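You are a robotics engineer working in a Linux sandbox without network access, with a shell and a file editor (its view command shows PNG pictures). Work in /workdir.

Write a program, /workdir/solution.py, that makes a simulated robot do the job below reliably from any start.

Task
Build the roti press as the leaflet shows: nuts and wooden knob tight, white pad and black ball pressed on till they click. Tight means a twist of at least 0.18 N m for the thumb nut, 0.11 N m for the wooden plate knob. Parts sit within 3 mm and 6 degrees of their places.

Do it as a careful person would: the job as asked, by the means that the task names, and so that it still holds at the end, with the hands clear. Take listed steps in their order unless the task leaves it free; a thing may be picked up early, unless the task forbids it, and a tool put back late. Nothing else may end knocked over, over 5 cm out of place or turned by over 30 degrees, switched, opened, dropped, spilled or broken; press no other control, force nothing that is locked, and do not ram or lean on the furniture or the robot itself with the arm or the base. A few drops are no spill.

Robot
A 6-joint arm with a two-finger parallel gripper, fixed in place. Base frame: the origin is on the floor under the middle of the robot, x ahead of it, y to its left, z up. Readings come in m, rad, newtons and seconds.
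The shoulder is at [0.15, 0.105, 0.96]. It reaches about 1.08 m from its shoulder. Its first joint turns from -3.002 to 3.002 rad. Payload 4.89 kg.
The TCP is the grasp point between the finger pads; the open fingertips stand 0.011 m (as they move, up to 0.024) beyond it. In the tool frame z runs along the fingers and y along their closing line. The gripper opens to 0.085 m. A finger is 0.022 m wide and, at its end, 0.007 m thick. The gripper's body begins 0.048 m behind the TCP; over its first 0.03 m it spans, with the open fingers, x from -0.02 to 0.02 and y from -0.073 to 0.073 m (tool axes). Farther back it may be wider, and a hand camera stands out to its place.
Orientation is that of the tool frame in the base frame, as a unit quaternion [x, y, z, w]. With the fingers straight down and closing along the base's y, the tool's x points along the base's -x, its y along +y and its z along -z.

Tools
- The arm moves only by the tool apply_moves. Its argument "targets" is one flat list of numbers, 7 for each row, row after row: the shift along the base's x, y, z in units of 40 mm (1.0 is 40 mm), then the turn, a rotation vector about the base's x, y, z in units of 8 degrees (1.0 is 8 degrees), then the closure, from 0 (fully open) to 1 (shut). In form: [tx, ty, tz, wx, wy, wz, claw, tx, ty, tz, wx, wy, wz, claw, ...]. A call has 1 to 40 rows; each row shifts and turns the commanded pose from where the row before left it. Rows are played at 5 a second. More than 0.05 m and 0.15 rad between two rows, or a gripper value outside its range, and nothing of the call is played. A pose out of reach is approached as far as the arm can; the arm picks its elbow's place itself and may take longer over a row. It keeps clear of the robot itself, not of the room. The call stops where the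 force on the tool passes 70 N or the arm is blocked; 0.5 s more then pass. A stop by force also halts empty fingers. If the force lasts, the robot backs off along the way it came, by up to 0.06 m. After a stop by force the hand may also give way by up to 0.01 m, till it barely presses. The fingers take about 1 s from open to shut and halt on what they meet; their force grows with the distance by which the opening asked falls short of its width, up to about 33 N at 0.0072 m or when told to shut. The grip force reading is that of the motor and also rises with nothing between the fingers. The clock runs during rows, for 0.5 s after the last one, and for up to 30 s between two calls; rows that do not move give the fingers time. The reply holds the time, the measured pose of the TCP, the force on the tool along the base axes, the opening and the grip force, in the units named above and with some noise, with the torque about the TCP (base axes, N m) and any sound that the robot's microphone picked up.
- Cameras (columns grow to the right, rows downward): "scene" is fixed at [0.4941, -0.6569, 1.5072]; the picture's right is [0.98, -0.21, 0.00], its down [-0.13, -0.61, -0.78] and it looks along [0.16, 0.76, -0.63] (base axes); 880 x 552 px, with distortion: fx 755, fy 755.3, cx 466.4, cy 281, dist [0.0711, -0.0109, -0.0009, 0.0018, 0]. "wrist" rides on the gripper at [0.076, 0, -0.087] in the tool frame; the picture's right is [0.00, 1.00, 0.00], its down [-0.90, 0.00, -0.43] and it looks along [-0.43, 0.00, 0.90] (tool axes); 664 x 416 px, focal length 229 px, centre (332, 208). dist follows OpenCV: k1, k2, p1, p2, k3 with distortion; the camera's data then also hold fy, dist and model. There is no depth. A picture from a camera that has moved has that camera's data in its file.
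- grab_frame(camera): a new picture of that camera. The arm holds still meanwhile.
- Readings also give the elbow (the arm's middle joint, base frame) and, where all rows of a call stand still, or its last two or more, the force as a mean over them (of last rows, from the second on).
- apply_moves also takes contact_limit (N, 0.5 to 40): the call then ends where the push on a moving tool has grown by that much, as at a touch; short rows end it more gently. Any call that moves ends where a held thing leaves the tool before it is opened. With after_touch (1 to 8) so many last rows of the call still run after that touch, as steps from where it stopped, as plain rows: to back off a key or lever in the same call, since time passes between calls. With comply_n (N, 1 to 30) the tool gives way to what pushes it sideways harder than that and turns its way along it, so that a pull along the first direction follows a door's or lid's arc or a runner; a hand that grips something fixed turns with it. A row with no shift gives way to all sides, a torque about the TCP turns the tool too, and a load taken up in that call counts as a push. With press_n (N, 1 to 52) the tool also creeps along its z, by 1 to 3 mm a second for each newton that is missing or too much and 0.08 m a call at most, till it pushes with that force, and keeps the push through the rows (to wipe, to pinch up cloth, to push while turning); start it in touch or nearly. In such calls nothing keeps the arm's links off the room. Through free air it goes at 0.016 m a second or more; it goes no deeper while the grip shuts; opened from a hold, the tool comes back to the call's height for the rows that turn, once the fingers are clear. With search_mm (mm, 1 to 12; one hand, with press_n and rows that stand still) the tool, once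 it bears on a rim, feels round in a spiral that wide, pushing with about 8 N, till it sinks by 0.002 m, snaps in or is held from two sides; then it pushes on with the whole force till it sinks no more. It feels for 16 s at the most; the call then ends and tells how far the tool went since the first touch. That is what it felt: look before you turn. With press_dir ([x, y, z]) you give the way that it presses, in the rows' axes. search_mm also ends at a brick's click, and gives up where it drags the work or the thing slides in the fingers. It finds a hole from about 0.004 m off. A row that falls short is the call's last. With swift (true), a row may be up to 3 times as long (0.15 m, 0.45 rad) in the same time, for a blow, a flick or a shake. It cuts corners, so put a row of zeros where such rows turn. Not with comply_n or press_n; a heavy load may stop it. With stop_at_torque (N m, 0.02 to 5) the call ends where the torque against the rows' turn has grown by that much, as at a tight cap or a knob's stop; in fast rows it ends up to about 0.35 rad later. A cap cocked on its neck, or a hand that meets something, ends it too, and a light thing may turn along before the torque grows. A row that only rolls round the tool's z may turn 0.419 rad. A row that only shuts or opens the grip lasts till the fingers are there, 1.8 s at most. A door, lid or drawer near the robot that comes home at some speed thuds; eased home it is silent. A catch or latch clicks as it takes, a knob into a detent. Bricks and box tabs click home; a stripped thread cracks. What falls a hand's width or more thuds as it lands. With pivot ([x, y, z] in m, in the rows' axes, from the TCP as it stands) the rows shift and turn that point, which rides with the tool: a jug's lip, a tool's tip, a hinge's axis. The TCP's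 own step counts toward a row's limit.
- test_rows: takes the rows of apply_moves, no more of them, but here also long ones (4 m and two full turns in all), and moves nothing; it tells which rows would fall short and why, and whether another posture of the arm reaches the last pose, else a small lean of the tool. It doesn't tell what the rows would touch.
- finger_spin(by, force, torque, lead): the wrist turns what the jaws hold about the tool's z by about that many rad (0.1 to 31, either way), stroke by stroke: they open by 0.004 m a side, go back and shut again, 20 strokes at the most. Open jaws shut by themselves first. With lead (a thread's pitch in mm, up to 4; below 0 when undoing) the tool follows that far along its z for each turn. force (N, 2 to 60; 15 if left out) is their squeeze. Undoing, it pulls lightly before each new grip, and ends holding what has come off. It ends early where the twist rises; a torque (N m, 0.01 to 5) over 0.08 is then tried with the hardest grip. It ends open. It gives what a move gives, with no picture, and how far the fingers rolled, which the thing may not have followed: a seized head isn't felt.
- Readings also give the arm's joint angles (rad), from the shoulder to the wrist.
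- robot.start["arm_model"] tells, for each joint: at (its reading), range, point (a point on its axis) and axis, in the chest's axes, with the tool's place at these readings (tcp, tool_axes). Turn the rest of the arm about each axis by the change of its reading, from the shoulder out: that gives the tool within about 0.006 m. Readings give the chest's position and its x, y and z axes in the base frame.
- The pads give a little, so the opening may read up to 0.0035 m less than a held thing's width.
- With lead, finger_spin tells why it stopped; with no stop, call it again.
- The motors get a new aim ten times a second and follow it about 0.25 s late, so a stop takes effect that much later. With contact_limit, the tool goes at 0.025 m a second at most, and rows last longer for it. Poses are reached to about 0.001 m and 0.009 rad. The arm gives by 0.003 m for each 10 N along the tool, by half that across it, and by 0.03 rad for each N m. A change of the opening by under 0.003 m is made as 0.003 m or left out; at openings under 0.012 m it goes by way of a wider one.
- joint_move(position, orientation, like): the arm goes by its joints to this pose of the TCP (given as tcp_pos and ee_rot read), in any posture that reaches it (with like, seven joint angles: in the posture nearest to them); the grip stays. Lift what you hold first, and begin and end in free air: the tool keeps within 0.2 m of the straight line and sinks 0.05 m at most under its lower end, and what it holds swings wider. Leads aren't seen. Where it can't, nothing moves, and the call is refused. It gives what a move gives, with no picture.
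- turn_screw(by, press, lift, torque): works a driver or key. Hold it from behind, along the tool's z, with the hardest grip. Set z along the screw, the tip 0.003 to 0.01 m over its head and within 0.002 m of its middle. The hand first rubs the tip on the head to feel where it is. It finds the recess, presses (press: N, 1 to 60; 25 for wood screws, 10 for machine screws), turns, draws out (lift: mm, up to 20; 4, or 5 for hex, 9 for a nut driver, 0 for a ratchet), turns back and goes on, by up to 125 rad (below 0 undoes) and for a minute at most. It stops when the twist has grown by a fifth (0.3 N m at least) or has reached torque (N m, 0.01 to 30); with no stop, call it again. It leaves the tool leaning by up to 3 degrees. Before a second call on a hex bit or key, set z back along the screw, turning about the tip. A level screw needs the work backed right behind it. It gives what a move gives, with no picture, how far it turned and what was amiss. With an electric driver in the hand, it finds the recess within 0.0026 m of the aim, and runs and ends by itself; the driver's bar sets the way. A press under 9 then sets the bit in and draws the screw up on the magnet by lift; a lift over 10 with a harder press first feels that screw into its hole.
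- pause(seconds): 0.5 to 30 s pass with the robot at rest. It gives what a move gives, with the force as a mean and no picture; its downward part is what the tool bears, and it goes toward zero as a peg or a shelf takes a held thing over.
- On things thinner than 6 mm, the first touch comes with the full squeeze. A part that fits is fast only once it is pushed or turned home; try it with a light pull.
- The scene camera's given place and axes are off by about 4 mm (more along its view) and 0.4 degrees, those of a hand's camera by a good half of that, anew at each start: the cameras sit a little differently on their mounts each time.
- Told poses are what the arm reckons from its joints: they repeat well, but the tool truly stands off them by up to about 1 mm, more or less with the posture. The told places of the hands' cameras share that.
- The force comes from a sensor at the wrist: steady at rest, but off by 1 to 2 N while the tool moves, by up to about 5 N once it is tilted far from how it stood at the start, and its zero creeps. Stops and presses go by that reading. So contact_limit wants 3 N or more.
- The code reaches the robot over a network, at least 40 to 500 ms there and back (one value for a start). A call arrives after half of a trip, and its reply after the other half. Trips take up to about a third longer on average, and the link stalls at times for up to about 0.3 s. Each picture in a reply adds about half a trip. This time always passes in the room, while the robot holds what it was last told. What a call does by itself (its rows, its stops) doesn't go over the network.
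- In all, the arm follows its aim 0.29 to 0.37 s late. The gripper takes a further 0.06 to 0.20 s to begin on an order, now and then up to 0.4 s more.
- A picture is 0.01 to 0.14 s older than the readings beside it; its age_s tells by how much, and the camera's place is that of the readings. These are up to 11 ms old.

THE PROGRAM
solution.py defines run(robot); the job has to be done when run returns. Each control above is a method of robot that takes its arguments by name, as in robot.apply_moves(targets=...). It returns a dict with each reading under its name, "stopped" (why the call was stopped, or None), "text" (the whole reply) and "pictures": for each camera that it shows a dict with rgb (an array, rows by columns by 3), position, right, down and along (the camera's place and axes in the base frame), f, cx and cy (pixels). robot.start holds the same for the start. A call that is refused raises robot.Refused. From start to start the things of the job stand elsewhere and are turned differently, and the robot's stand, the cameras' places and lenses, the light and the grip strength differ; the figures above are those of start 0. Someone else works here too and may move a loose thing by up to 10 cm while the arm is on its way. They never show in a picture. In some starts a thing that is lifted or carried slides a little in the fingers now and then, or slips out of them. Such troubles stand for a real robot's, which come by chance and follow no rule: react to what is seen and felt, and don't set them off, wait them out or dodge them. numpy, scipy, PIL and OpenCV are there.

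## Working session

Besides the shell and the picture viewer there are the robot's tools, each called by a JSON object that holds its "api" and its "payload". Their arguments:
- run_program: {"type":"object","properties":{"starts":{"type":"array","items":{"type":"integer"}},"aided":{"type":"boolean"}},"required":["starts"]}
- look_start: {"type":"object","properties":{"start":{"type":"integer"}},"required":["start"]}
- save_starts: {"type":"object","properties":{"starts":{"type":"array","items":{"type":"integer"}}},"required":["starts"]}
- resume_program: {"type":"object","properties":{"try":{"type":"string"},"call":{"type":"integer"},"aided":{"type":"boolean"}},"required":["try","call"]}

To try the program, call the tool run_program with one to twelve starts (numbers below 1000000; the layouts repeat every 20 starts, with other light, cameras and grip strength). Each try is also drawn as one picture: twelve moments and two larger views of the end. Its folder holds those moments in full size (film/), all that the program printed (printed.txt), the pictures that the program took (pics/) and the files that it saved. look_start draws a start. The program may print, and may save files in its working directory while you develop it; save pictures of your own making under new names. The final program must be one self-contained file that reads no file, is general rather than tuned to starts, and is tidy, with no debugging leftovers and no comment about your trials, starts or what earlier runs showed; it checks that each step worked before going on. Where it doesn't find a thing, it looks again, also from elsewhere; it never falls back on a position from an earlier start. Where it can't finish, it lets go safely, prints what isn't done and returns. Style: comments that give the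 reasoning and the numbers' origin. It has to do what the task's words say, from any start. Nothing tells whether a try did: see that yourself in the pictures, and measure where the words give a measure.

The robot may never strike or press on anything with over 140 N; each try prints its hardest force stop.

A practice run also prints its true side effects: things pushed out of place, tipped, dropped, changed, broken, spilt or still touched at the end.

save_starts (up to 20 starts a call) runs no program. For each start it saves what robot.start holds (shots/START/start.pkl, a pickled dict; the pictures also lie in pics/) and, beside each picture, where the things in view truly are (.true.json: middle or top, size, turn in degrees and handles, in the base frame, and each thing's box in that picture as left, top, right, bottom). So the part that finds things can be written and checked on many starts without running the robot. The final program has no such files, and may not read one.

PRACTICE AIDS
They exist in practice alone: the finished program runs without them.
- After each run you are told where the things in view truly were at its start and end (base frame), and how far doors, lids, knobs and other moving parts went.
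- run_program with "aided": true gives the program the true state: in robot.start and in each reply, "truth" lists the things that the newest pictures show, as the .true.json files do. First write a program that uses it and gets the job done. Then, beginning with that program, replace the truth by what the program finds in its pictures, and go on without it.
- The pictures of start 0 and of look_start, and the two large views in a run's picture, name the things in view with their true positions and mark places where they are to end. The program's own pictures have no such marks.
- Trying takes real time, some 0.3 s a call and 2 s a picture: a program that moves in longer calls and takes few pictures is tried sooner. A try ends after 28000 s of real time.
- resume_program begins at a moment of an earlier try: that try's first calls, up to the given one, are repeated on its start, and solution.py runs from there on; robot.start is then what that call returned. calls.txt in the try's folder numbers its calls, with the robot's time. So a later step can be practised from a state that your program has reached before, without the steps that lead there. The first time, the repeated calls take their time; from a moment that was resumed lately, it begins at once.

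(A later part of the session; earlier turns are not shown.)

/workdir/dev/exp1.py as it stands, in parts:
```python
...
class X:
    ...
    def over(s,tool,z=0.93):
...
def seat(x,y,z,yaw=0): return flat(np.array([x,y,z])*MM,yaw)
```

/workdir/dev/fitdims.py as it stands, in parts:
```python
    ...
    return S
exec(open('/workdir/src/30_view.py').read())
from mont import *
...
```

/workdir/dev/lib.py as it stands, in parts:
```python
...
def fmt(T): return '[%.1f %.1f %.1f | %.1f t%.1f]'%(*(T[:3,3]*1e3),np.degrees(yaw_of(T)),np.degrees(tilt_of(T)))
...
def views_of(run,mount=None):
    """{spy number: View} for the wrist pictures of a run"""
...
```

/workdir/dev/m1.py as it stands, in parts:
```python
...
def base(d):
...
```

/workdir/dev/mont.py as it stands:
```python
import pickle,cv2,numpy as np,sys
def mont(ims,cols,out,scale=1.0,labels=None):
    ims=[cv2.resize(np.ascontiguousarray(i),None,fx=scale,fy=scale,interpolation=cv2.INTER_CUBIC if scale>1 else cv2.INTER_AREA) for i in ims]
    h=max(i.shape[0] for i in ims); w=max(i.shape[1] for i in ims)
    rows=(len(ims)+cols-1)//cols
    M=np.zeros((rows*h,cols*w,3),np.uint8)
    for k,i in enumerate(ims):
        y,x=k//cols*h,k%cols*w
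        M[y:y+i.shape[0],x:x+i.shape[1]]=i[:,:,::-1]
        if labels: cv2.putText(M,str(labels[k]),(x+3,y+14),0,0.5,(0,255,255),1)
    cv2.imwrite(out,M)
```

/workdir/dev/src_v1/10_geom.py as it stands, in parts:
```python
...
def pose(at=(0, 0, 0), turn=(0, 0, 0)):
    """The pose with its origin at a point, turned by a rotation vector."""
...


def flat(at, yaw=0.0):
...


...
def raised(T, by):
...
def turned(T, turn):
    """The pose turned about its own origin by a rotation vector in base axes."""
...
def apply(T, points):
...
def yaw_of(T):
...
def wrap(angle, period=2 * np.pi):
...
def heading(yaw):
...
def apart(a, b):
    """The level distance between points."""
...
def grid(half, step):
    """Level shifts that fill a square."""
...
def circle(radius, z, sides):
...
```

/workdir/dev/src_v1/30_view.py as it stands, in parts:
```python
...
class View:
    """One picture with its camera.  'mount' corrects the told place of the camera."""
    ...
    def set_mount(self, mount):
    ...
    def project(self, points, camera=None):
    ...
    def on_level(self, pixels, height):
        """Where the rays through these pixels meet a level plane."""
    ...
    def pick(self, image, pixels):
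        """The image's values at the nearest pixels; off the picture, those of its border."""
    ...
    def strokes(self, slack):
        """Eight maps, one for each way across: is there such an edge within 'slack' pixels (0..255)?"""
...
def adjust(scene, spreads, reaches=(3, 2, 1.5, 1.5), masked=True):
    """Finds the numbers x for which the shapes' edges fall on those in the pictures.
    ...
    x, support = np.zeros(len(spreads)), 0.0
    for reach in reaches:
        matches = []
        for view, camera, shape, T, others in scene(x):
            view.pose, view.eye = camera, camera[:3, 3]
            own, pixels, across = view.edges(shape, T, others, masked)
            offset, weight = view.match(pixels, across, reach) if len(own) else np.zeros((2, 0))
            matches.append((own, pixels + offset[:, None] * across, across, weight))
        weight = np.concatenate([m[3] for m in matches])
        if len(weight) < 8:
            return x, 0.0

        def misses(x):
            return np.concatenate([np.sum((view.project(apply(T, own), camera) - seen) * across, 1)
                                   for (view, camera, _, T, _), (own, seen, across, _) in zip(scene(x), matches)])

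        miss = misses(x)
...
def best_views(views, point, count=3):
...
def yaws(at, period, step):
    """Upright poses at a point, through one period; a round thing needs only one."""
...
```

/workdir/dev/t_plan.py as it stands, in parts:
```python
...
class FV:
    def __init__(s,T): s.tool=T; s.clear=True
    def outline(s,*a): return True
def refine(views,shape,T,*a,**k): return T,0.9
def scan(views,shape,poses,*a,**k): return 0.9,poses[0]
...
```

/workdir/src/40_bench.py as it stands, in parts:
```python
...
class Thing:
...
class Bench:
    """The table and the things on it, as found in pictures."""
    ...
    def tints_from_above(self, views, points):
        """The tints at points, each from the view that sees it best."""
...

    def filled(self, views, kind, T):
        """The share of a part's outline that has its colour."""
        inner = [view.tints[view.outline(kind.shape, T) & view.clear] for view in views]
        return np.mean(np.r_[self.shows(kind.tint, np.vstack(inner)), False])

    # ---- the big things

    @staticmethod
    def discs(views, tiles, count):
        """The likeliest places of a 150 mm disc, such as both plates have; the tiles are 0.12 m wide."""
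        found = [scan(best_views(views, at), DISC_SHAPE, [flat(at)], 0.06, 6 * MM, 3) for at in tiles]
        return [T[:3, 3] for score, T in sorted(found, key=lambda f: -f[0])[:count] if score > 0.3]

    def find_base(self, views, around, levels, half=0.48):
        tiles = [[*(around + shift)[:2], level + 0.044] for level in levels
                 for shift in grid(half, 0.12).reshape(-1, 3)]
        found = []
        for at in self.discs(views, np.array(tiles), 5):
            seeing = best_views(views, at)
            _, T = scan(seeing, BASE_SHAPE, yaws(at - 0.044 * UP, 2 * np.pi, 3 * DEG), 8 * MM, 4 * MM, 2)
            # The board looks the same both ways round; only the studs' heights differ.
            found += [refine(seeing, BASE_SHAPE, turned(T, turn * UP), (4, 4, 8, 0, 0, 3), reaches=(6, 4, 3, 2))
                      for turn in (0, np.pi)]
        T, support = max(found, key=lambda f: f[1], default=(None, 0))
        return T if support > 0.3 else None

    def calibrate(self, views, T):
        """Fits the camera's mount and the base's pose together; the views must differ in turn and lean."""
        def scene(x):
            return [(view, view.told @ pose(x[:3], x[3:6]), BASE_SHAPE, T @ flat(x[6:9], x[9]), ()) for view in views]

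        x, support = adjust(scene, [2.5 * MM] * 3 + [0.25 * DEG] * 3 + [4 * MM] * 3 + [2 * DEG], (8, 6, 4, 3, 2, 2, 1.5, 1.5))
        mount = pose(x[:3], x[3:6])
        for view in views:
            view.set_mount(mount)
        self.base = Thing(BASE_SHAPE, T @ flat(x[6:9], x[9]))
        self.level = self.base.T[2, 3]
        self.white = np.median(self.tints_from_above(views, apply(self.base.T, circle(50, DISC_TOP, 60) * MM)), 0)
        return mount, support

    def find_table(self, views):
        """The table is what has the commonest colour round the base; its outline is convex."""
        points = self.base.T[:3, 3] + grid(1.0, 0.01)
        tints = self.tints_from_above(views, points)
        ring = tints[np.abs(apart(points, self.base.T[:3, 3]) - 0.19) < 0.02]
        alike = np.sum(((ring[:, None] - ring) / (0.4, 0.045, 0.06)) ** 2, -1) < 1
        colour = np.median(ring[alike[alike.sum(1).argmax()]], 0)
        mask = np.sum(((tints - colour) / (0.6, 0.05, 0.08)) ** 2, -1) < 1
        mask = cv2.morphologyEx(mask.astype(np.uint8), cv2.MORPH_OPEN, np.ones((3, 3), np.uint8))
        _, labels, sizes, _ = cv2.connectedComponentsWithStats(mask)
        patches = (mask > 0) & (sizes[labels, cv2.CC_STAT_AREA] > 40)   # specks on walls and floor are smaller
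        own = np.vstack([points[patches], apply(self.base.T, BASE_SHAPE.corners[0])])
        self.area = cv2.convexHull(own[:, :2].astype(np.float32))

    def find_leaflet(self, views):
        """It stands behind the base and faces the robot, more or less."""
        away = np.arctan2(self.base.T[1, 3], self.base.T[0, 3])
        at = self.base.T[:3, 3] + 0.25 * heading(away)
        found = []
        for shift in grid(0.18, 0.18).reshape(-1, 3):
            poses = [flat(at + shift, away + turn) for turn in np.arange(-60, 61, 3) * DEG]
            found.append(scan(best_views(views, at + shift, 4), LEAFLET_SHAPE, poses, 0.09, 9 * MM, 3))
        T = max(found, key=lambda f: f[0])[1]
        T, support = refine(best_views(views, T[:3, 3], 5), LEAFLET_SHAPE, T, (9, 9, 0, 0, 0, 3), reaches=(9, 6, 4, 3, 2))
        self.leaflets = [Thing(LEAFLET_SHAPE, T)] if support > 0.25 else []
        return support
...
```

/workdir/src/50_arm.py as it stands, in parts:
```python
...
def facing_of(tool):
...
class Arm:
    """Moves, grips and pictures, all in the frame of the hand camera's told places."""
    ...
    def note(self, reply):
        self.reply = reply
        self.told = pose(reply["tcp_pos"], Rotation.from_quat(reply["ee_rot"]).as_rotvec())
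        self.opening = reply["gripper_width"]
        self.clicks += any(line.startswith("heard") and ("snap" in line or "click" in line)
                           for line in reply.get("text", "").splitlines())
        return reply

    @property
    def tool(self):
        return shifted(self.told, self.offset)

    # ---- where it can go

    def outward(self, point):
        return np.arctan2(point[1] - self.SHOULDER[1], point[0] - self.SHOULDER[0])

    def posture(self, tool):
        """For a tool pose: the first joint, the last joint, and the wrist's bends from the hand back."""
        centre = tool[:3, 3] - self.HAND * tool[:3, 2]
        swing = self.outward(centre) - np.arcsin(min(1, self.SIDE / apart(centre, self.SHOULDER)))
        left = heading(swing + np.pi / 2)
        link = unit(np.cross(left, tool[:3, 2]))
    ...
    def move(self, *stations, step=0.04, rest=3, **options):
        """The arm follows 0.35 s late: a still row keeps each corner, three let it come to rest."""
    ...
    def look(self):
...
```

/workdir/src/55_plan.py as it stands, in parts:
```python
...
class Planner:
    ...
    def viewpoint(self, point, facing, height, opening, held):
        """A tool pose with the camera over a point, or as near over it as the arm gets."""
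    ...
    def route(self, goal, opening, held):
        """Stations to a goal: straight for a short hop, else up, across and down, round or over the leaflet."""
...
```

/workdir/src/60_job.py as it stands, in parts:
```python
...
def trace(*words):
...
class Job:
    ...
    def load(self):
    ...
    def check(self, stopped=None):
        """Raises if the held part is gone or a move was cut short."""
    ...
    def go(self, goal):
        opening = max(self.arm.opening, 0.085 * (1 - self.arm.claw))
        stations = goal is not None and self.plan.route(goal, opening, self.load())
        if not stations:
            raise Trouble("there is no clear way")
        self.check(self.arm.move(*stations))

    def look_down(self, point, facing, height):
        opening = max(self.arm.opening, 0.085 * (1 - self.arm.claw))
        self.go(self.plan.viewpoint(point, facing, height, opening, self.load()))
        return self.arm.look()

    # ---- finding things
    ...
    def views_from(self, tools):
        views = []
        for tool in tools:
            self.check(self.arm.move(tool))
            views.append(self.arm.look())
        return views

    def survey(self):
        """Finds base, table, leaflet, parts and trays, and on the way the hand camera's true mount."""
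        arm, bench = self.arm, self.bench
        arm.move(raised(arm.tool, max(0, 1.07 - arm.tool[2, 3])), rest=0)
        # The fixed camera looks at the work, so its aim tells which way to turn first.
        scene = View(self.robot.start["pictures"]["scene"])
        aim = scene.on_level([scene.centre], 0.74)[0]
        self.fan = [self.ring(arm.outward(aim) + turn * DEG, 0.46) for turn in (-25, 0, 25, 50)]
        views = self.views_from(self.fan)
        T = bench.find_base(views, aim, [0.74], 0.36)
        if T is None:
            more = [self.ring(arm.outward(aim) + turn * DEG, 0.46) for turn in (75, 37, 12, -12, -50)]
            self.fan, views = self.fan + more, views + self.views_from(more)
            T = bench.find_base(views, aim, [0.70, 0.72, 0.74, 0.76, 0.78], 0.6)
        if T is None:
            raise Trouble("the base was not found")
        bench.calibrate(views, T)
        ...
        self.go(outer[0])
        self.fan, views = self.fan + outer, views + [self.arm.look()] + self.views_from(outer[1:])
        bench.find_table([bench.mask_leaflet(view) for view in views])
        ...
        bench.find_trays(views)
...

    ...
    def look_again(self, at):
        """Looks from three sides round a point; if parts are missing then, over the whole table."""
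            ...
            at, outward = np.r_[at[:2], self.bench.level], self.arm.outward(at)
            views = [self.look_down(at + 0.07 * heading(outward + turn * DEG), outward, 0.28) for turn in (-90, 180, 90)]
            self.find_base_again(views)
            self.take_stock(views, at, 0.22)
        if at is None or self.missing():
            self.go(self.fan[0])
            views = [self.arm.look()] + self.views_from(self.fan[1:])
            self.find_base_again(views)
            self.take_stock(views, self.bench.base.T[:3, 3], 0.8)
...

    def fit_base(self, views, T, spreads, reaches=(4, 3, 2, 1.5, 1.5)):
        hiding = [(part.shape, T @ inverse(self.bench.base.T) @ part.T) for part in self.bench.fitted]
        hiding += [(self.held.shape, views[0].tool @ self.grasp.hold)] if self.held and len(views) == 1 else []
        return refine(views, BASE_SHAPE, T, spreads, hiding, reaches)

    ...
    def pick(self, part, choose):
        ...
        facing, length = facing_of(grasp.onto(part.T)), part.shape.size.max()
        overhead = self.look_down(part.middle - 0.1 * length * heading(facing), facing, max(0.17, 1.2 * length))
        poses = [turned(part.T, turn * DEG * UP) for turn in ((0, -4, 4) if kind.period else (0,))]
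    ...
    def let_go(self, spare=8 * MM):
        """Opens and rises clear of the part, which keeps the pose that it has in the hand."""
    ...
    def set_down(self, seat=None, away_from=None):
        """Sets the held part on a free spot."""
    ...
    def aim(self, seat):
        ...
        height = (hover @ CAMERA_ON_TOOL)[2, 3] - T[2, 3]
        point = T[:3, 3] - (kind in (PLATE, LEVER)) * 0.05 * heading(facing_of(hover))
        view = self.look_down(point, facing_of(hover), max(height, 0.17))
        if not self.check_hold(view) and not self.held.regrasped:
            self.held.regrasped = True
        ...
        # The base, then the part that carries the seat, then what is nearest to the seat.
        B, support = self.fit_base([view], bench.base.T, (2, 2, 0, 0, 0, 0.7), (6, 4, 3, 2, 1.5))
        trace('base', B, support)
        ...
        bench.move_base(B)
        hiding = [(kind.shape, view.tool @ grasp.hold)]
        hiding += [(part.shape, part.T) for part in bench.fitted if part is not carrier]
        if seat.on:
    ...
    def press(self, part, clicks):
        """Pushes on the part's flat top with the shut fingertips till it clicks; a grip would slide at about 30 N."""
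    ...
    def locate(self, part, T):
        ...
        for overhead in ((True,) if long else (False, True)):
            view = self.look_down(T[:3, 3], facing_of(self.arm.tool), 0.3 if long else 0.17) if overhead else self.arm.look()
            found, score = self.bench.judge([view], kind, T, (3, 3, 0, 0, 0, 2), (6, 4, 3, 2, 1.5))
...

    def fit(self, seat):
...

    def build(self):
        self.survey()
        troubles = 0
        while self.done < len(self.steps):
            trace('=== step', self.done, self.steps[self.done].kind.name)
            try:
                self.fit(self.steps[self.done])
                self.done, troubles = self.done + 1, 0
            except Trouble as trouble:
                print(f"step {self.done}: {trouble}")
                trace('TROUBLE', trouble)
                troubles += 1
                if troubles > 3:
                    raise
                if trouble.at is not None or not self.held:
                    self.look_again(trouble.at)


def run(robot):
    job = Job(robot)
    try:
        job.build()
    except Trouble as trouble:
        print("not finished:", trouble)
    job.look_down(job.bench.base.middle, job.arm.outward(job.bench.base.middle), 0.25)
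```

```bash
cd /workdir; t(){ grep -v '^#' runs/010_start$1/trace.txt | sed -e 's/  */ /g' | cut -c1-200; }; t 3; echo; t 7 | awk '/step 2/,0' | head -14; echo; t 5 | head -24; echo; t 8 | awk '/step 2/,0' | head -34
```

```text
 leaflet 0.32
 base [831.7 648.8 739.0 | 143.5 t0.0] 0.28 mount [ 4.72 -1.58 1.71]
 leaflet 0.29
 stock low block:0.78 white pad:0.78 cap:0.77 black ball:0.73 lever:0.73 wooden knob:0.70 cap:0.63 cap:0.55 missing ['upper plate', 'cap']
 trays [837.7 78.9 739.0 | 44.5 t0.0] [369.8 551.3 739.0 | 36.1 t0.0] 0.58 0.52
 === step 0 low block
 overhead low block [821.0 180.1 736.3 | 131.5 t0.0] 0.86 [-9.51 0.84 0. ]
 both [821.1 180.0 739.2 | 131.8 t0.0] 0.53 over floor -3.79 cost 0.68
 gripped [-0.6 -0.64 0. ] 0.27 hold [-0.28 -1.04 31.81] seen [ 0.01 -0. -0.05] 0.26
 set down low block [831.7 173.8 743.0 | 129.2 t0.0]
 touch [ 0.36 0.07 -3.79]
 overhead low block [841.2 171.8 743.0 | 131.2 t0.0] 0.81 [ 9.15 -2.03 0. ]
 both [841.4 171.8 741.5 | 131.0 t0.0] 0.47 over floor -1.53 cost 2.64
 gripped [1.44 0.69 0. ] 0.29 hold [ 3.55 -0.63 28.74] seen [ 0.04 0. -0.39] 0.25
 set down low block [831.7 173.8 743.0 | -4.0 t0.0]
 touch [-0.6 -0.06 -1.73]
 overhead low block [834.9 183.5 743.0 | -8.4 t0.0] 0.49 [3.8 9.73 0. ]
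 TROUBLE the low block is no longer where it was
 stock white pad:0.78 cap:0.77 black ball:0.73 lever:0.73 wooden knob:0.70 cap:0.63 cap:0.44 missing ['upper plate', 'cap']
 base again [848.3 652.0 739.0 | 150.8 t0.0] 0.42
 stock white pad:0.78 cap:0.77 black ball:0.73 lever:0.73 wooden knob:0.70 cap:0.63 cap:0.44 missing ['upper plate', 'cap']
 === step 0 low block
 overhead low block [833.5 183.5 737.1 | -3.8 t0.0] 0.51 [-6.31 -1.74 0. ]
 both [833.9 184.2 735.0 | -6.9 t0.0] 0.32 over floor -8.01 cost 2.40
 TROUBLE the low block has been moved
 stock white pad:0.78 cap:0.77 black ball:0.73 lever:0.73 wooden knob:0.70 cap:0.63 cap:0.44 low block:0.75 cap:0.36 missing ['upper plate']
 base again [849.1 651.4 739.0 | 150.3 t0.0] 0.44
 stock white pad:0.78 black ball:0.73 lever:0.73 wooden knob:0.70 low block:0.75 cap:0.55 cap:0.46 cap:0.43 cap:0.35 missing ['upper plate']
 === step 0 low block
 overhead low block [833.7 183.4 737.4 | -4.0 t0.0] 0.54 [-5.74 -1.82 0. ]
 both [834.2 184.1 736.5 | -7.2 t0.0] 0.30 over floor -6.57 cost 2.40
 TROUBLE the low block has been moved
 stock white pad:0.78 black ball:0.73 lever:0.73 wooden knob:0.70 cap:0.55 cap:0.46 cap:0.43 low block:0.76 cap:0.70 missing ['upper plate']
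 base again [849.2 651.3 739.0 | 150.1 t0.0] 0.44
 stock white pad:0.78 black ball:0.73 lever:0.73 wooden knob:0.70 cap:0.55 cap:0.46 low block:0.76 missing ['upper plate', 'cap']
 === step 0 low block
 overhead low block [833.6 183.6 737.0 | -3.4 t0.0] 0.46 [-6.18 -1.73 0. ]
 TROUBLE the low block is no longer where it was

 === step 2 upper plate
 overhead upper plate [232.0 281.7 743.3 | -132.9 t0.0] 0.82 [-0.16 -0.15 0. ]
 both [232.1 281.7 743.2 | -132.9 t0.0] 0.72 over floor -1.12 cost 0.00
 gripped [0.39 0.24 0. ] 0.70 hold [30.14 0.08 35.71] seen [-0.01 -0. -0. ] 0.71
 in hand [ 0.01 0.03 -0.43] 0.71 was 0.71
 base [518.4 128.7 740.4 | -148.4 t0.0] 0.00
 TROUBLE the base is no longer where it was
 base again [448.2 249.5 740.4 | -170.1 t0.0] 0.17
 stock lever:0.70 tall block:0.46 missing []
 === step 2 upper plate
 in hand [ 0.02 0.02 -0.45] 0.68 was 0.71
 base [518.4 128.7 740.4 | -148.4 t0.0] 0.00
 TROUBLE the base is no longer where it was
 base again [452.8 249.4 740.4 | -173.7 t0.0] 0.17

 leaflet 0.36
 base [642.7 250.7 740.5 | 51.0 t0.0] 0.88 mount [-0.73 0.59 -5.23]
 leaflet 0.38
 stock black ball:0.80 white pad:0.79 upper plate:0.71 lever:0.71 missing []
 trays [861.2 41.7 740.5 | 42.4 t0.0] [427.7 486.0 740.5 | 43.4 t0.0] 0.77 0.59
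 === step 0 low block
 overhead low block [925.4 66.7 745.3 | 55.7 t0.0] 0.98 [-0.07 0.42 0. ]
 both [925.6 66.6 744.7 | 55.9 t0.0] 0.96 over floor 0.15 cost 0.11
 gripped [ 0.31 -0.36 0. ] 0.96 hold [ 0.35 0.28 31.41] seen [-0. 0. 0.02] 0.97
 in hand [-0. -0. -0.11] 0.97 was 0.97
 base [642.6 250.6 740.5 | 51.1 t0.0] 0.81
 local [-0. 0.21 0. ] 0.92
 touch [ 0.63 -0.13 0.32]
 placed [ 0.03 -0.6 0. ] 0.21 0.79
 === step 1 low block
 overhead low block [1081.5 288.5 741.2 | 99.8 t0.0] 0.92 [0.03 0.29 0. ]
 both [1081.8 288.6 741.0 | 99.9 t0.0] 0.54 over floor 0.45 cost 6.80
 gripped [0.41 0.29 0. ] 0.70 hold [11.81 0.41 26.18] seen [0.01 0. 0.01] 0.70
 set down low block [867.6 125.6 744.5 | -177.6 t0.0]
 touch [ 0.76 -0.07 0.45]
 overhead low block [869.1 125.8 744.5 | -177.3 t0.0] 0.97 [0.69 0.31 0. ]
 both [869.1 125.8 744.7 | -177.3 t0.0] 0.93 over floor 0.13 cost 0.00
 gripped [-0.06 0.22 0. ] 0.89 hold [ 0.11 0.13 31.64] seen [-0. -0. 0.02] 0.90
 in hand [-0. -0.01 -0.11] 0.98 was 0.90

 === step 2 upper plate
 overhead upper plate [285.6 373.8 743.4 | -133.4 t0.0] 0.80 [-0.45 -0.51 0. ]
 both [285.6 373.7 743.3 | -133.4 t0.0] 0.71 over floor -1.01 cost 0.00
 gripped [ 0.18 -0.16 0. ] 0.61 hold [30.07 0.03 35.53] seen [ 0. 0. -0.] 0.61
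 in hand [-0.03 -0.04 -0.29] 0.71 was 0.61
 base [635.9 185.6 740.3 | 151.2 t0.0] 0.00
 TROUBLE the base is no longer where it was
 base again [636.4 186.0 740.3 | 151.1 t0.0] 0.31
 stock black ball:0.77 lever:0.67 missing ['cap']
 base again [636.2 186.0 740.3 | 151.0 t0.0] 0.39
 stock white pad:0.60 missing ['lever', 'tall block', 'cap', 'thumb nut', 'black ball']
 === step 2 upper plate
 in hand [-0.01 -0.04 -0.32] 0.70 was 0.61
 base [635.9 185.6 740.3 | 151.2 t0.0] 0.00
 TROUBLE the base is no longer where it was
 base again [636.4 186.1 740.3 | 151.1 t0.0] 0.31
 Traceback (most recent call last):
 File "/workdir/src/60_job.py", line 446, in build
 self.fit(self.steps[self.done])
 ~~~~~~~~^^^^^^^^^^^^^^^^^^^^^^^
 File "/workdir/src/60_job.py", line 427, in fit
 T = self.aim(seat)
 File "/workdir/src/60_job.py", line 320, in aim
 raise Trouble("the base is no longer where it was", bench.base.middle)
<run_path>.Trouble: the base is no longer where it was

During handling of the above exception, another exception occurred:

Traceback (most recent call last):
 File "solution.py", line 16, in run
 _run(r)
 ~~~~^^^
 File "/workdir/src/60_job.py", line 461, in run
 job.build()
```

```bash
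cd /workdir && grep -B3 'TROUBLE the base' runs/010_start7/trace.txt | grep grab | head -1; grep -B3 'TROUBLE the base' runs/010_start8/trace.txt | grep grab | head -1; cat > dev/pics.py <<'EOF'
exec(open('/workdir/dev/lib.py').read())
# usage: cols scale run:n,n,n ...
ims=[]
for a in sys.argv[3:]:
    run,ns=a.split(':'); V=views_of('runs/'+run)
    for n in ns.split(','):
        n=sorted(V)[int(n[1:])] if n[0]=='i' else int(n)
        ims.append((255*(V[n].rgb/255)**0.75).astype(np.uint8))
mont(ims,int(sys.argv[1]),'/workdir/v/m.png',float(sys.argv[2]))
EOF
n7=$(grep -B3 'TROUBLE the base' runs/010_start7/trace.txt | grep grab | head -1 | cut -d' ' -f1 | tr -d '#'); n8=$(grep -B3 'TROUBLE the base' runs/010_start8/trace.txt | grep grab | head -1 | cut -d' ' -f1 | tr -d '#'); python3 dev/pics.py 2 0.9 010_start7:$n7 010_start8:$n8 010_start3:i0,i1,i2,i3
```

```text
#69 grab_frame {'camera': 'wrist'}
#70 grab_frame {'camera': 'wrist'}
```

View /workdir/v/m.png

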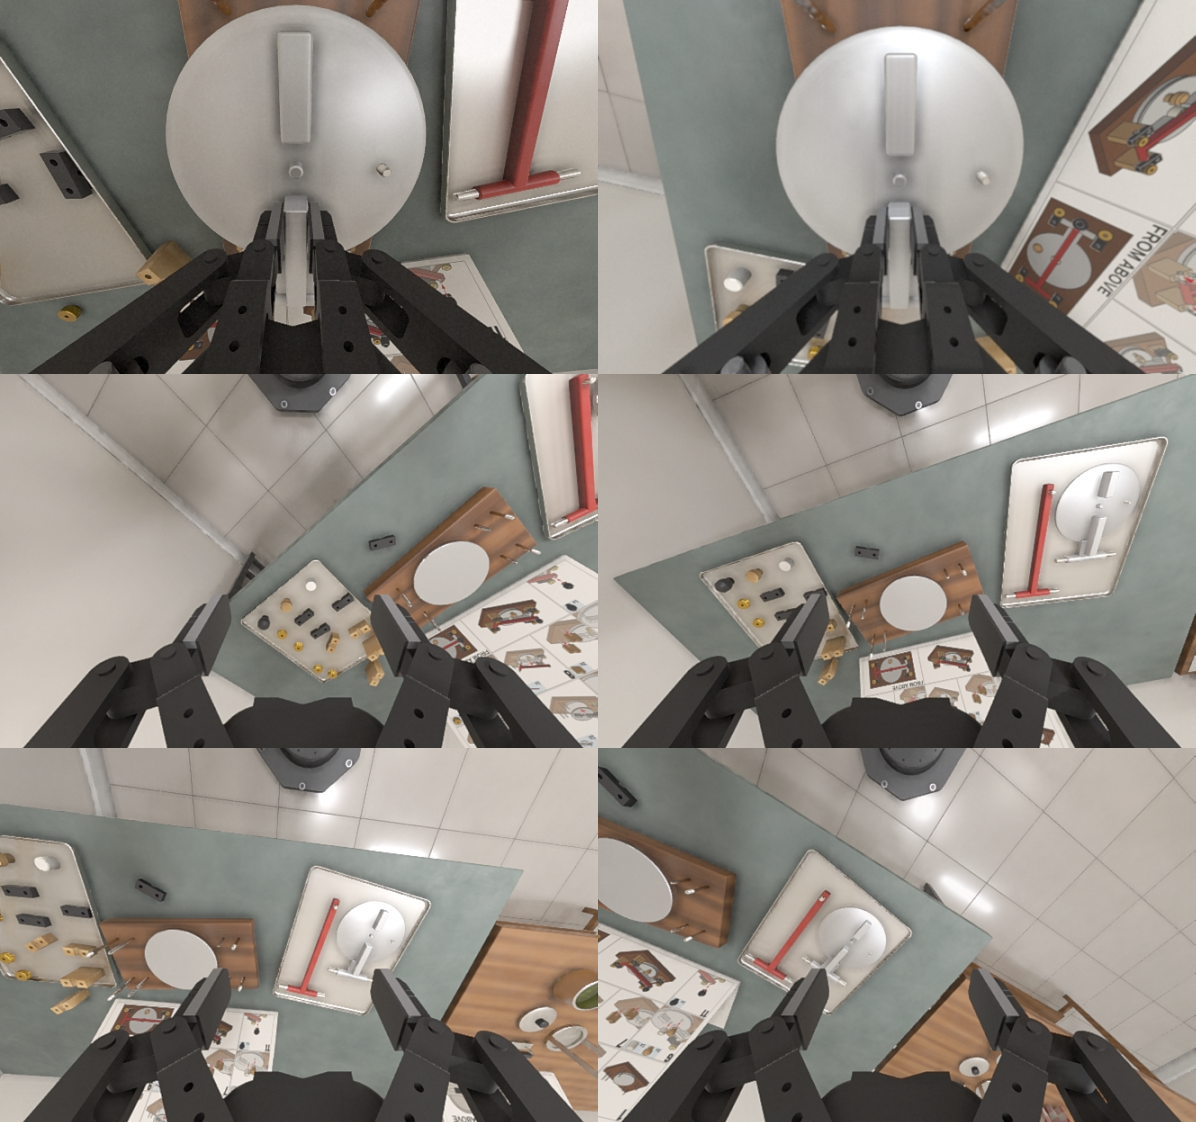

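```bash
cd /workdir && cat > dev/t_base.py <<'EOF'
exec(open('/workdir/dev/lib.py').read())
for s in range(20):
    st=pickle.load(open(f'shots/{s}/start.pkl','rb')); tr=json.load(open(f'shots/{s}/pics/000_scene.true.json'))['things']
    v=View(st['pictures']['scene']); aim=v.on_level([v.centre],0.74)[0]; b=[t for t in tr if 'base' in t['name']][0]['centre']
    print(s,aim[:2],np.array(b[:2])-aim[:2],'%.0f %.0f'%(np.degrees(np.arctan2(aim[1],aim[0]-.06)),np.degrees(np.arctan2(b[1],b[0]-.06))),end=' | ' if s%2==0 else '\n')
run='runs/010_start3'; V=views_of(run); vs=[V[k] for k in sorted(V)[:4]]
c=json.load(open(run+'/pics/000_scene.json')); c['rgb']=np.zeros((552,880,3),np.uint8); v=View(c); aim=v.on_level([v.centre],0.74)[0]; print(aim)
tiles=np.array([[*(aim+s)[:2],0.784] for s in grid(0.36,0.12).reshape(-1,3)])
found=[scan(best_views(vs, at), DISC_SHAPE, [flat(at)], 0.06, 6 * MM, 3) for at in tiles]
for sc,T in sorted(found,key=lambda f:-f[0])[:14]: print('%.2f'%sc,fmt(T))
EOF
python3 dev/t_base.py
```

```text
0 [0.69 0.28] [-0.1  -0.05] 23 22 | 1 [0.55 0.14] [-0.05  0.08] 16 27
2 [0.51 0.19] [-0.   -0.04] 23 18 | 3 [0.59 0.27] [0.05 0.07] 26 30
4 [0.51 0.25] [-0.03  0.07] 29 38 | 5 [0.7  0.19] [-0.06  0.06] 16 23
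6 [0.68 0.16] [-0.16  0.05] 15 24 | 7 [0.55 0.05] [-0.03  0.08] 5 16
8 [0.59 0.09] [0.04 0.09] 10 18 | 9 [0.76 0.27] [-0.35 -0.02] 21 35
10 [0.43 0.08] [-0.03  0.12] 13 31 | 11 [0.6  0.26] [-0.01 -0.05] 26 21
12 [0.56 0.07] [-0.05  0.12] 8 23 | 13 [0.6  0.17] [-0.09  0.11] 18 32
14 [0.5  0.24] [0.04 0.06] 29 33 | 15 [0.66 0.09] [-0.06  0.01] 8 10
16 [0.5  0.27] [0.05 0.02] 32 31 | 17 [0.56 0.24] [0.01 0.11] 25 34
18 [0.59 0.13] [0.04 0.06] 14 18 | 19 [0.57 0.18] [-0.09  0.06] 19 29
[0.59 0.27 0.74]
0.81 [785.5 475.8 784.0 | 0.0 t0.0]
0.79 [647.5 331.8 784.0 | 0.0 t0.0]
0.76 [653.5 331.8 784.0 | 0.0 t0.0]
0.75 [641.5 325.8 784.0 | 0.0 t0.0]
0.71 [833.5 643.8 784.0 | 0.0 t0.0]
0.70 [719.5 529.8 784.0 | 0.0 t0.0]
0.69 [863.5 385.8 784.0 | 0.0 t0.0]
0.68 [689.5 577.8 784.0 | 0.0 t0.0]
0.68 [653.5 325.8 784.0 | 0.0 t0.0]
0.68 [917.5 427.8 784.0 | 0.0 t0.0]
0.66 [779.5 -16.2 784.0 | 0.0 t0.0]
0.63 [305.5 7.8 784.0 | 0.0 t0.0]
0.62 [695.5 67.8 784.0 | 0.0 t0.0]
0.62 [779.5 259.8 784.0 | 0.0 t0.0]
```

```bash
cd /workdir && python3 - <<'EOF'
def sub(f,a,b,n=1):
    s=open(f).read(); assert s.count(a)>=1,(f,a); open(f,'w').write(s.replace(a,b) if n==0 else s.replace(a,b,n))
f='src/40_bench.py'
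s=open(f).read()
a=s.index('    @staticmethod\n    def discs'); b=s.index('    def find_table')
s=s[:a]+'''    @staticmethod
    def discs(views, tiles, count):
        """The likeliest places of a 150 mm disc, such as both plates have; the tiles are 0.12 m wide."""
        found, places = [], []
        for at in tiles:
            seeing = best_views(views, at)
            score, T = scan(seeing, DISC_SHAPE, [flat(at)], 0.06, 6 * MM, 3)
            if score > 0.3:
                # Print has edges everywhere; a plate has few within its rim.
                within = seeing[0].project(apply(T, circle(50, 0, 60) * MM))
                found.append((score - seeing[0].pick(seeing[0].strokes(3).max(0), within).mean() / 400, T[:3, 3]))
        for _, at in sorted(found, key=lambda f: -f[0]):
            places += [at] * all(apart(at, place) > 0.02 for place in places)
        return places[:count]

    def find_base(self, views, around, levels, half):
        """The pose of the base, or None."""
        tiles = [[*(around + shift)[:2], level + 0.043] for level in levels
                 for shift in grid(half, 0.12).reshape(-1, 3)]
        found = []
        for at in self.discs(views, np.array(tiles), 5):
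            seeing = best_views(views, at)
            _, T = scan(seeing, BASE_SHAPE, yaws(at - 0.043 * UP, 2 * np.pi, 3 * DEG), 12 * MM, 4 * MM, 2)
            # The board looks the same both ways round; only the studs' heights differ.
            found += [self.fit_mount(seeing, turned(T, turn * UP)) for turn in (0, np.pi)]
        for view in views:
            view.set_mount(np.eye(4))
        self.found = found
        _, T, support = max(found, key=lambda f: f[2], default=(None, None, 0))
        return T if support > 0.5 else None

    @staticmethod
    def fit_mount(views, T):
        """Fits the camera's mount and the base's pose together: (mount, pose, support)."""
        def scene(x):
            return [(view, view.told @ pose(x[:3], x[3:6]), BASE_SHAPE, T @ flat(x[6:9], x[9]), ()) for view in views]

        x, support = adjust(scene, [2.5 * MM] * 3 + [0.25 * DEG] * 3 + [4 * MM] * 3 + [2 * DEG],
                            (8, 6, 4, 3, 2, 2, 1.5, 1.5))
        return pose(x[:3], x[3:6]), T @ flat(x[6:9], x[9]), support

    def calibrate(self, views, T):
        """Takes the table's height and the white from the base; returns the camera's mount and its support."""
        mount, T, support = self.fit_mount(views, T)
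        for view in views:
            view.set_mount(mount)
        self.base, self.level = Thing(BASE_SHAPE, T), T[2, 3]
        self.white = np.median(self.tints_from_above(views, apply(T, circle(50, DISC_TOP, 60) * MM)), 0)
        return mount, support

'''+s[b:]
open(f,'w').write(s)
sub('src/30_view.py','''        weight = np.concatenate([m[3] for m in matches])''','''        weight = np.concatenate([m[3] for m in matches] + [[]])''')
EOF
cat > dev/t_base.py <<'EOF'
exec(open('/workdir/dev/lib.py').read())
for run in sys.argv[1:]:
    s=int(run.split('start')[1])%20
    V=views_of(run); vs=[V[k] for k in sorted(V)[:4]]; tr=json.load(open(f'shots/{s}/pics/000_scene.true.json'))['things']; b=[t for t in tr if 'base' in t['name']][0]
    B=Bench(); t=time.time(); T=B.find_base(vs,np.array([0.57,0.2,0]),[0.74],0.48)
    print(run,'%.0fs'%(time.time()-t),' '.join('%.2f%s'%(q,'' if apart(T[:3,3],b['centre'])>0.01 else '*' if abs(wrap(yaw_of(T)-b['yaw']*DEG))<0.1 else 'f') for M,T,q in B.found))
EOF
python3 dev/t_base.py runs/008* runs/009* runs/010*
```

```text
runs/008_start0 4s 0.91* 0.72f 0.00 0.00 0.27 0.27 0.36 0.30 0.38 0.38
runs/008_start1 4s 0.87* 0.66f 0.40 0.31 0.29 0.25 0.55 0.41 0.26 0.27
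runs/008_start2 4s 0.95* 0.72f 0.41 0.42 0.19 0.14 0.33 0.25 0.00 0.00
runs/008_start3 4s 0.93* 0.70f 0.19 0.19 0.19 0.16 0.24 0.20 0.32 0.32
runs/008_start5 4s 0.86* 0.66f 0.15 0.22 0.33 0.25 0.37 0.39 0.20 0.19
runs/008_start6 3s 0.92* 0.66f 0.66 0.46 0.23 0.23 0.50 0.50 0.19 0.23
runs/009_start0 5s 0.91* 0.71f 0.53 0.48 0.28 0.25 0.33 0.38 0.38 0.31
runs/009_start1 4s 0.88* 0.68f 0.46 0.37 0.20 0.22 0.45 0.42 0.30 0.27
runs/009_start2 4s 0.93* 0.64f 0.36 0.31 0.28 0.22 0.25 0.21 0.37 0.37
runs/009_start6 4s 0.92* 0.67f 0.24 0.26 0.45 0.44 0.31 0.32 0.62 0.56
runs/010_start3 4s 0.91* 0.67f 0.34 0.37 0.39 0.41 0.47 0.35 0.36 0.34
runs/010_start5 3s 0.87* 0.68f 0.00 0.00 0.24 0.27 0.31 0.27 0.00 0.00
runs/010_start7 5s 0.92* 0.64f 0.35 0.32 0.40 0.40 0.34 0.31 0.29 0.31
runs/010_start8 4s 0.89* 0.66f 0.34 0.28 0.00 0.00 0.41 0.24 0.31 0.28
```

```bash
cd /workdir && python3 - <<'EOF'
def sub(f,a,b,n=1):
    s=open(f).read(); assert s.count(a)>=1,(f,a); open(f,'w').write(s.replace(a,b) if n==0 else s.replace(a,b,n))
f='src/40_bench.py'
sub(f,'        self.found = found\n','')
sub(f,'return T if support > 0.5 else None','return T if support > 0.7 else None')
f='src/60_job.py'
sub(f,'T = bench.find_base(views, aim, [0.74], 0.36)','T = bench.find_base(views, aim, [0.74], 0.48)')
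sub(f,'''    def look_down(self, point, facing, height):
        opening = max(self.arm.opening, 0.085 * (1 - self.arm.claw))
        self.go(self.plan.viewpoint(point, facing, height, opening, self.load()))
        return self.arm.look()
''','''    def look_down(self, points, facing, height):
        """A picture from over the first of the points that the camera can get over."""
        tools = (self.plan.viewpoint(point, facing, height, self.arm.span, self.load()) for point in points)
        self.go(next((tool for tool in tools if tool is not None), None))
        return self.arm.look()

    def mask_held(self, view):
        if self.held:
            view.clear &= ~view.outline(self.held.shape, view.tool @ self.grasp.hold, grow=3)
        return view
''')
sub(f,'''        opening = max(self.arm.opening, 0.085 * (1 - self.arm.claw))
        stations = goal is not None and self.plan.route(goal, opening, self.load())''','''        stations = goal is not None and self.plan.route(goal, self.arm.span, self.load())''')
sub('src/50_arm.py','''    # ---- where it can go
''','''    @property
    def span(self):
        """The widest that the fingers will stand in the next move."""
        return max(self.opening, 0.085 * (1 - self.claw))

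    # ---- where it can go
''')
sub(f,'''            views.append(self.arm.look())
        return views''','''            views.append(self.mask_held(self.arm.look()))
        return views''')
sub(f,'''            views = [self.look_down(at + 0.07 * heading(outward + turn * DEG), outward, 0.28) for turn in (-90, 180, 90)]
''','''            aside = 0.2 if self.held and self.held.kind is PLATE else 0.07
            views = [self.mask_held(self.look_down([at + aside * heading(outward + turn * DEG), at], outward, 0.28))
                     for turn in (-90, 180, 90)]
''')
sub(f,'''            self.go(self.fan[0])
            views = [self.arm.look()] + self.views_from(self.fan[1:])
''','''            self.go(self.fan[0])
            views = self.views_from(self.fan)
''')
sub(f,'''views + [self.arm.look()] + self.views_from(outer[1:])''','''views + self.views_from(outer)''')
sub(f,'''            self.check(self.arm.move(tool))
            views.append(''','''            if np.linalg.norm(self.arm.tool - tool) > 0.02:
                self.check(self.arm.move(tool))
            views.append(''')
sub(f,'''        hiding += [(self.held.shape, views[0].tool @ self.grasp.hold)] if self.held and len(views) == 1 else []
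''','')
sub(f,'self.look_down(part.middle - 0.1 * length * heading(facing), facing,','self.look_down([part.middle - 0.1 * length * heading(facing)], facing,')
sub(f,'''        point = T[:3, 3] - (kind in (PLATE, LEVER)) * 0.05 * heading(facing_of(hover))
        view = self.look_down(point, facing_of(hover), max(height, 0.17))
''','''        points = [T[:3, 3] - (kind is LEVER) * 0.05 * heading(facing_of(hover))]
        if kind is PLATE:
            # The plate hides all that is under it, so the base is seen from beside.
            points, height = sorted(apply(T, [(0, -0.19, 0), (0, 0.19, 0)]), key=lambda p: apart(p, Arm.SHOULDER)), 0.24
        view = self.look_down(points, facing_of(hover), max(height, 0.17))
''')
sub(f,'self.fit_base([view], bench.base.T, (2, 2, 0, 0, 0, 0.7)','self.fit_base([self.mask_held(view)], bench.base.T, (2, 2, 0, 0, 0, 0.7)')
sub(f,'''        hiding = [(kind.shape, view.tool @ grasp.hold)]
        hiding += [(part''','''        hiding = [(part''')
sub(f,'view = self.look_down(T[:3, 3], facing_of(self.arm.tool), 0.3','view = self.look_down([T[:3, 3]], facing_of(self.arm.tool), 0.3')
s=open(f).read()
s=s[:s.index('    def build(self')]+'''    def build(self):
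        self.survey()
        troubles, trouble = 0, None
        while self.done < len(self.steps):
            trace('=== step', self.done, self.steps[self.done].kind.name)
            try:
                if trouble and (trouble.at is not None or not self.held):
                    self.look_again(trouble.at)
                self.fit(self.steps[self.done])
                self.done, troubles, trouble = self.done + 1, 0, None
            except Trouble as new:
                trace('TROUBLE', new)
                troubles, trouble = troubles + 1, new
                if troubles > 4:
                    raise
                print(f"trying again: {trouble}")

    def leave(self):
        """Puts down what is still held and takes the hand clear of the press."""
        if self.held:
            try:
                self.set_down()
            except Trouble:
                if self.held:
                    self.arm.move(raised(self.arm.tool, -0.3), rest=0, contact_limit=5)
                    self.let_go()
        if self.bench.base:
            self.look_down([self.bench.base.middle], self.arm.outward(self.bench.base.middle), 0.25)


def run(robot):
    job = Job(robot)
    try:
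        job.build()
    except (Trouble, robot.Refused) as trouble:
        print(f"stopped: {trouble}")
        print("not fitted:", ", ".join(seat.kind.name for seat in job.steps[job.done:]))
    try:
        job.leave()
    except (Trouble, robot.Refused) as trouble:
        print(f"could not clear the hand: {trouble}")
'''
open(f,'w').write(s)
EOF
sed -i 's/    def outline(s,\*a): return True/    def outline(s,*a,**k): return np.True_/' dev/t_plan.py;  timeout 500 python3 dev/t_plan.py 5 1 6 2
```

```text
   low block lean 42 q6 165 w52/70;   set down low block [868.8 149.9 743.4 | 155.0 t0.0]
   low block lean 0 q6 -64 w52/64;   tall block lean 12 q6 -35 w52/64;   set down tall block [868.8 174.9 743.4 | -141.8 t0.0]
   thumb nut lean 12 q6 -4 w26/38;   set down thumb nut [893.8 74.9 743.4 | 1.1 t0.0]

start 5 done 17 sim 847 cpu 12
   low block lean 0 q6 -130 w52/64;   cap lean 0 q6 -40 w52/64;
start 1 done 17 sim 797 cpu 4
   low block lean 0 q6 -51 w52/64;   cap lean 0 q6 15 w52/64;   thumb nut lean 0 q6 36 w26/38;   set down thumb nut [878.6 9.6 738.5 | 0.8 t0.0]
   thumb nut lean 18 q6 4 w26/38;   set down thumb nut [878.6 184.6 734.5 | 91.1 t0.0]

start 6 done 17 sim 818 cpu 11
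   low block lean 0 q6 -56 w52/64;   cap lean 0 q6 30 w20/32;   set down cap [583.4 24.5 737.8 | -132.2 t0.0]

start 2 done 17 sim 801 cpu 6
```

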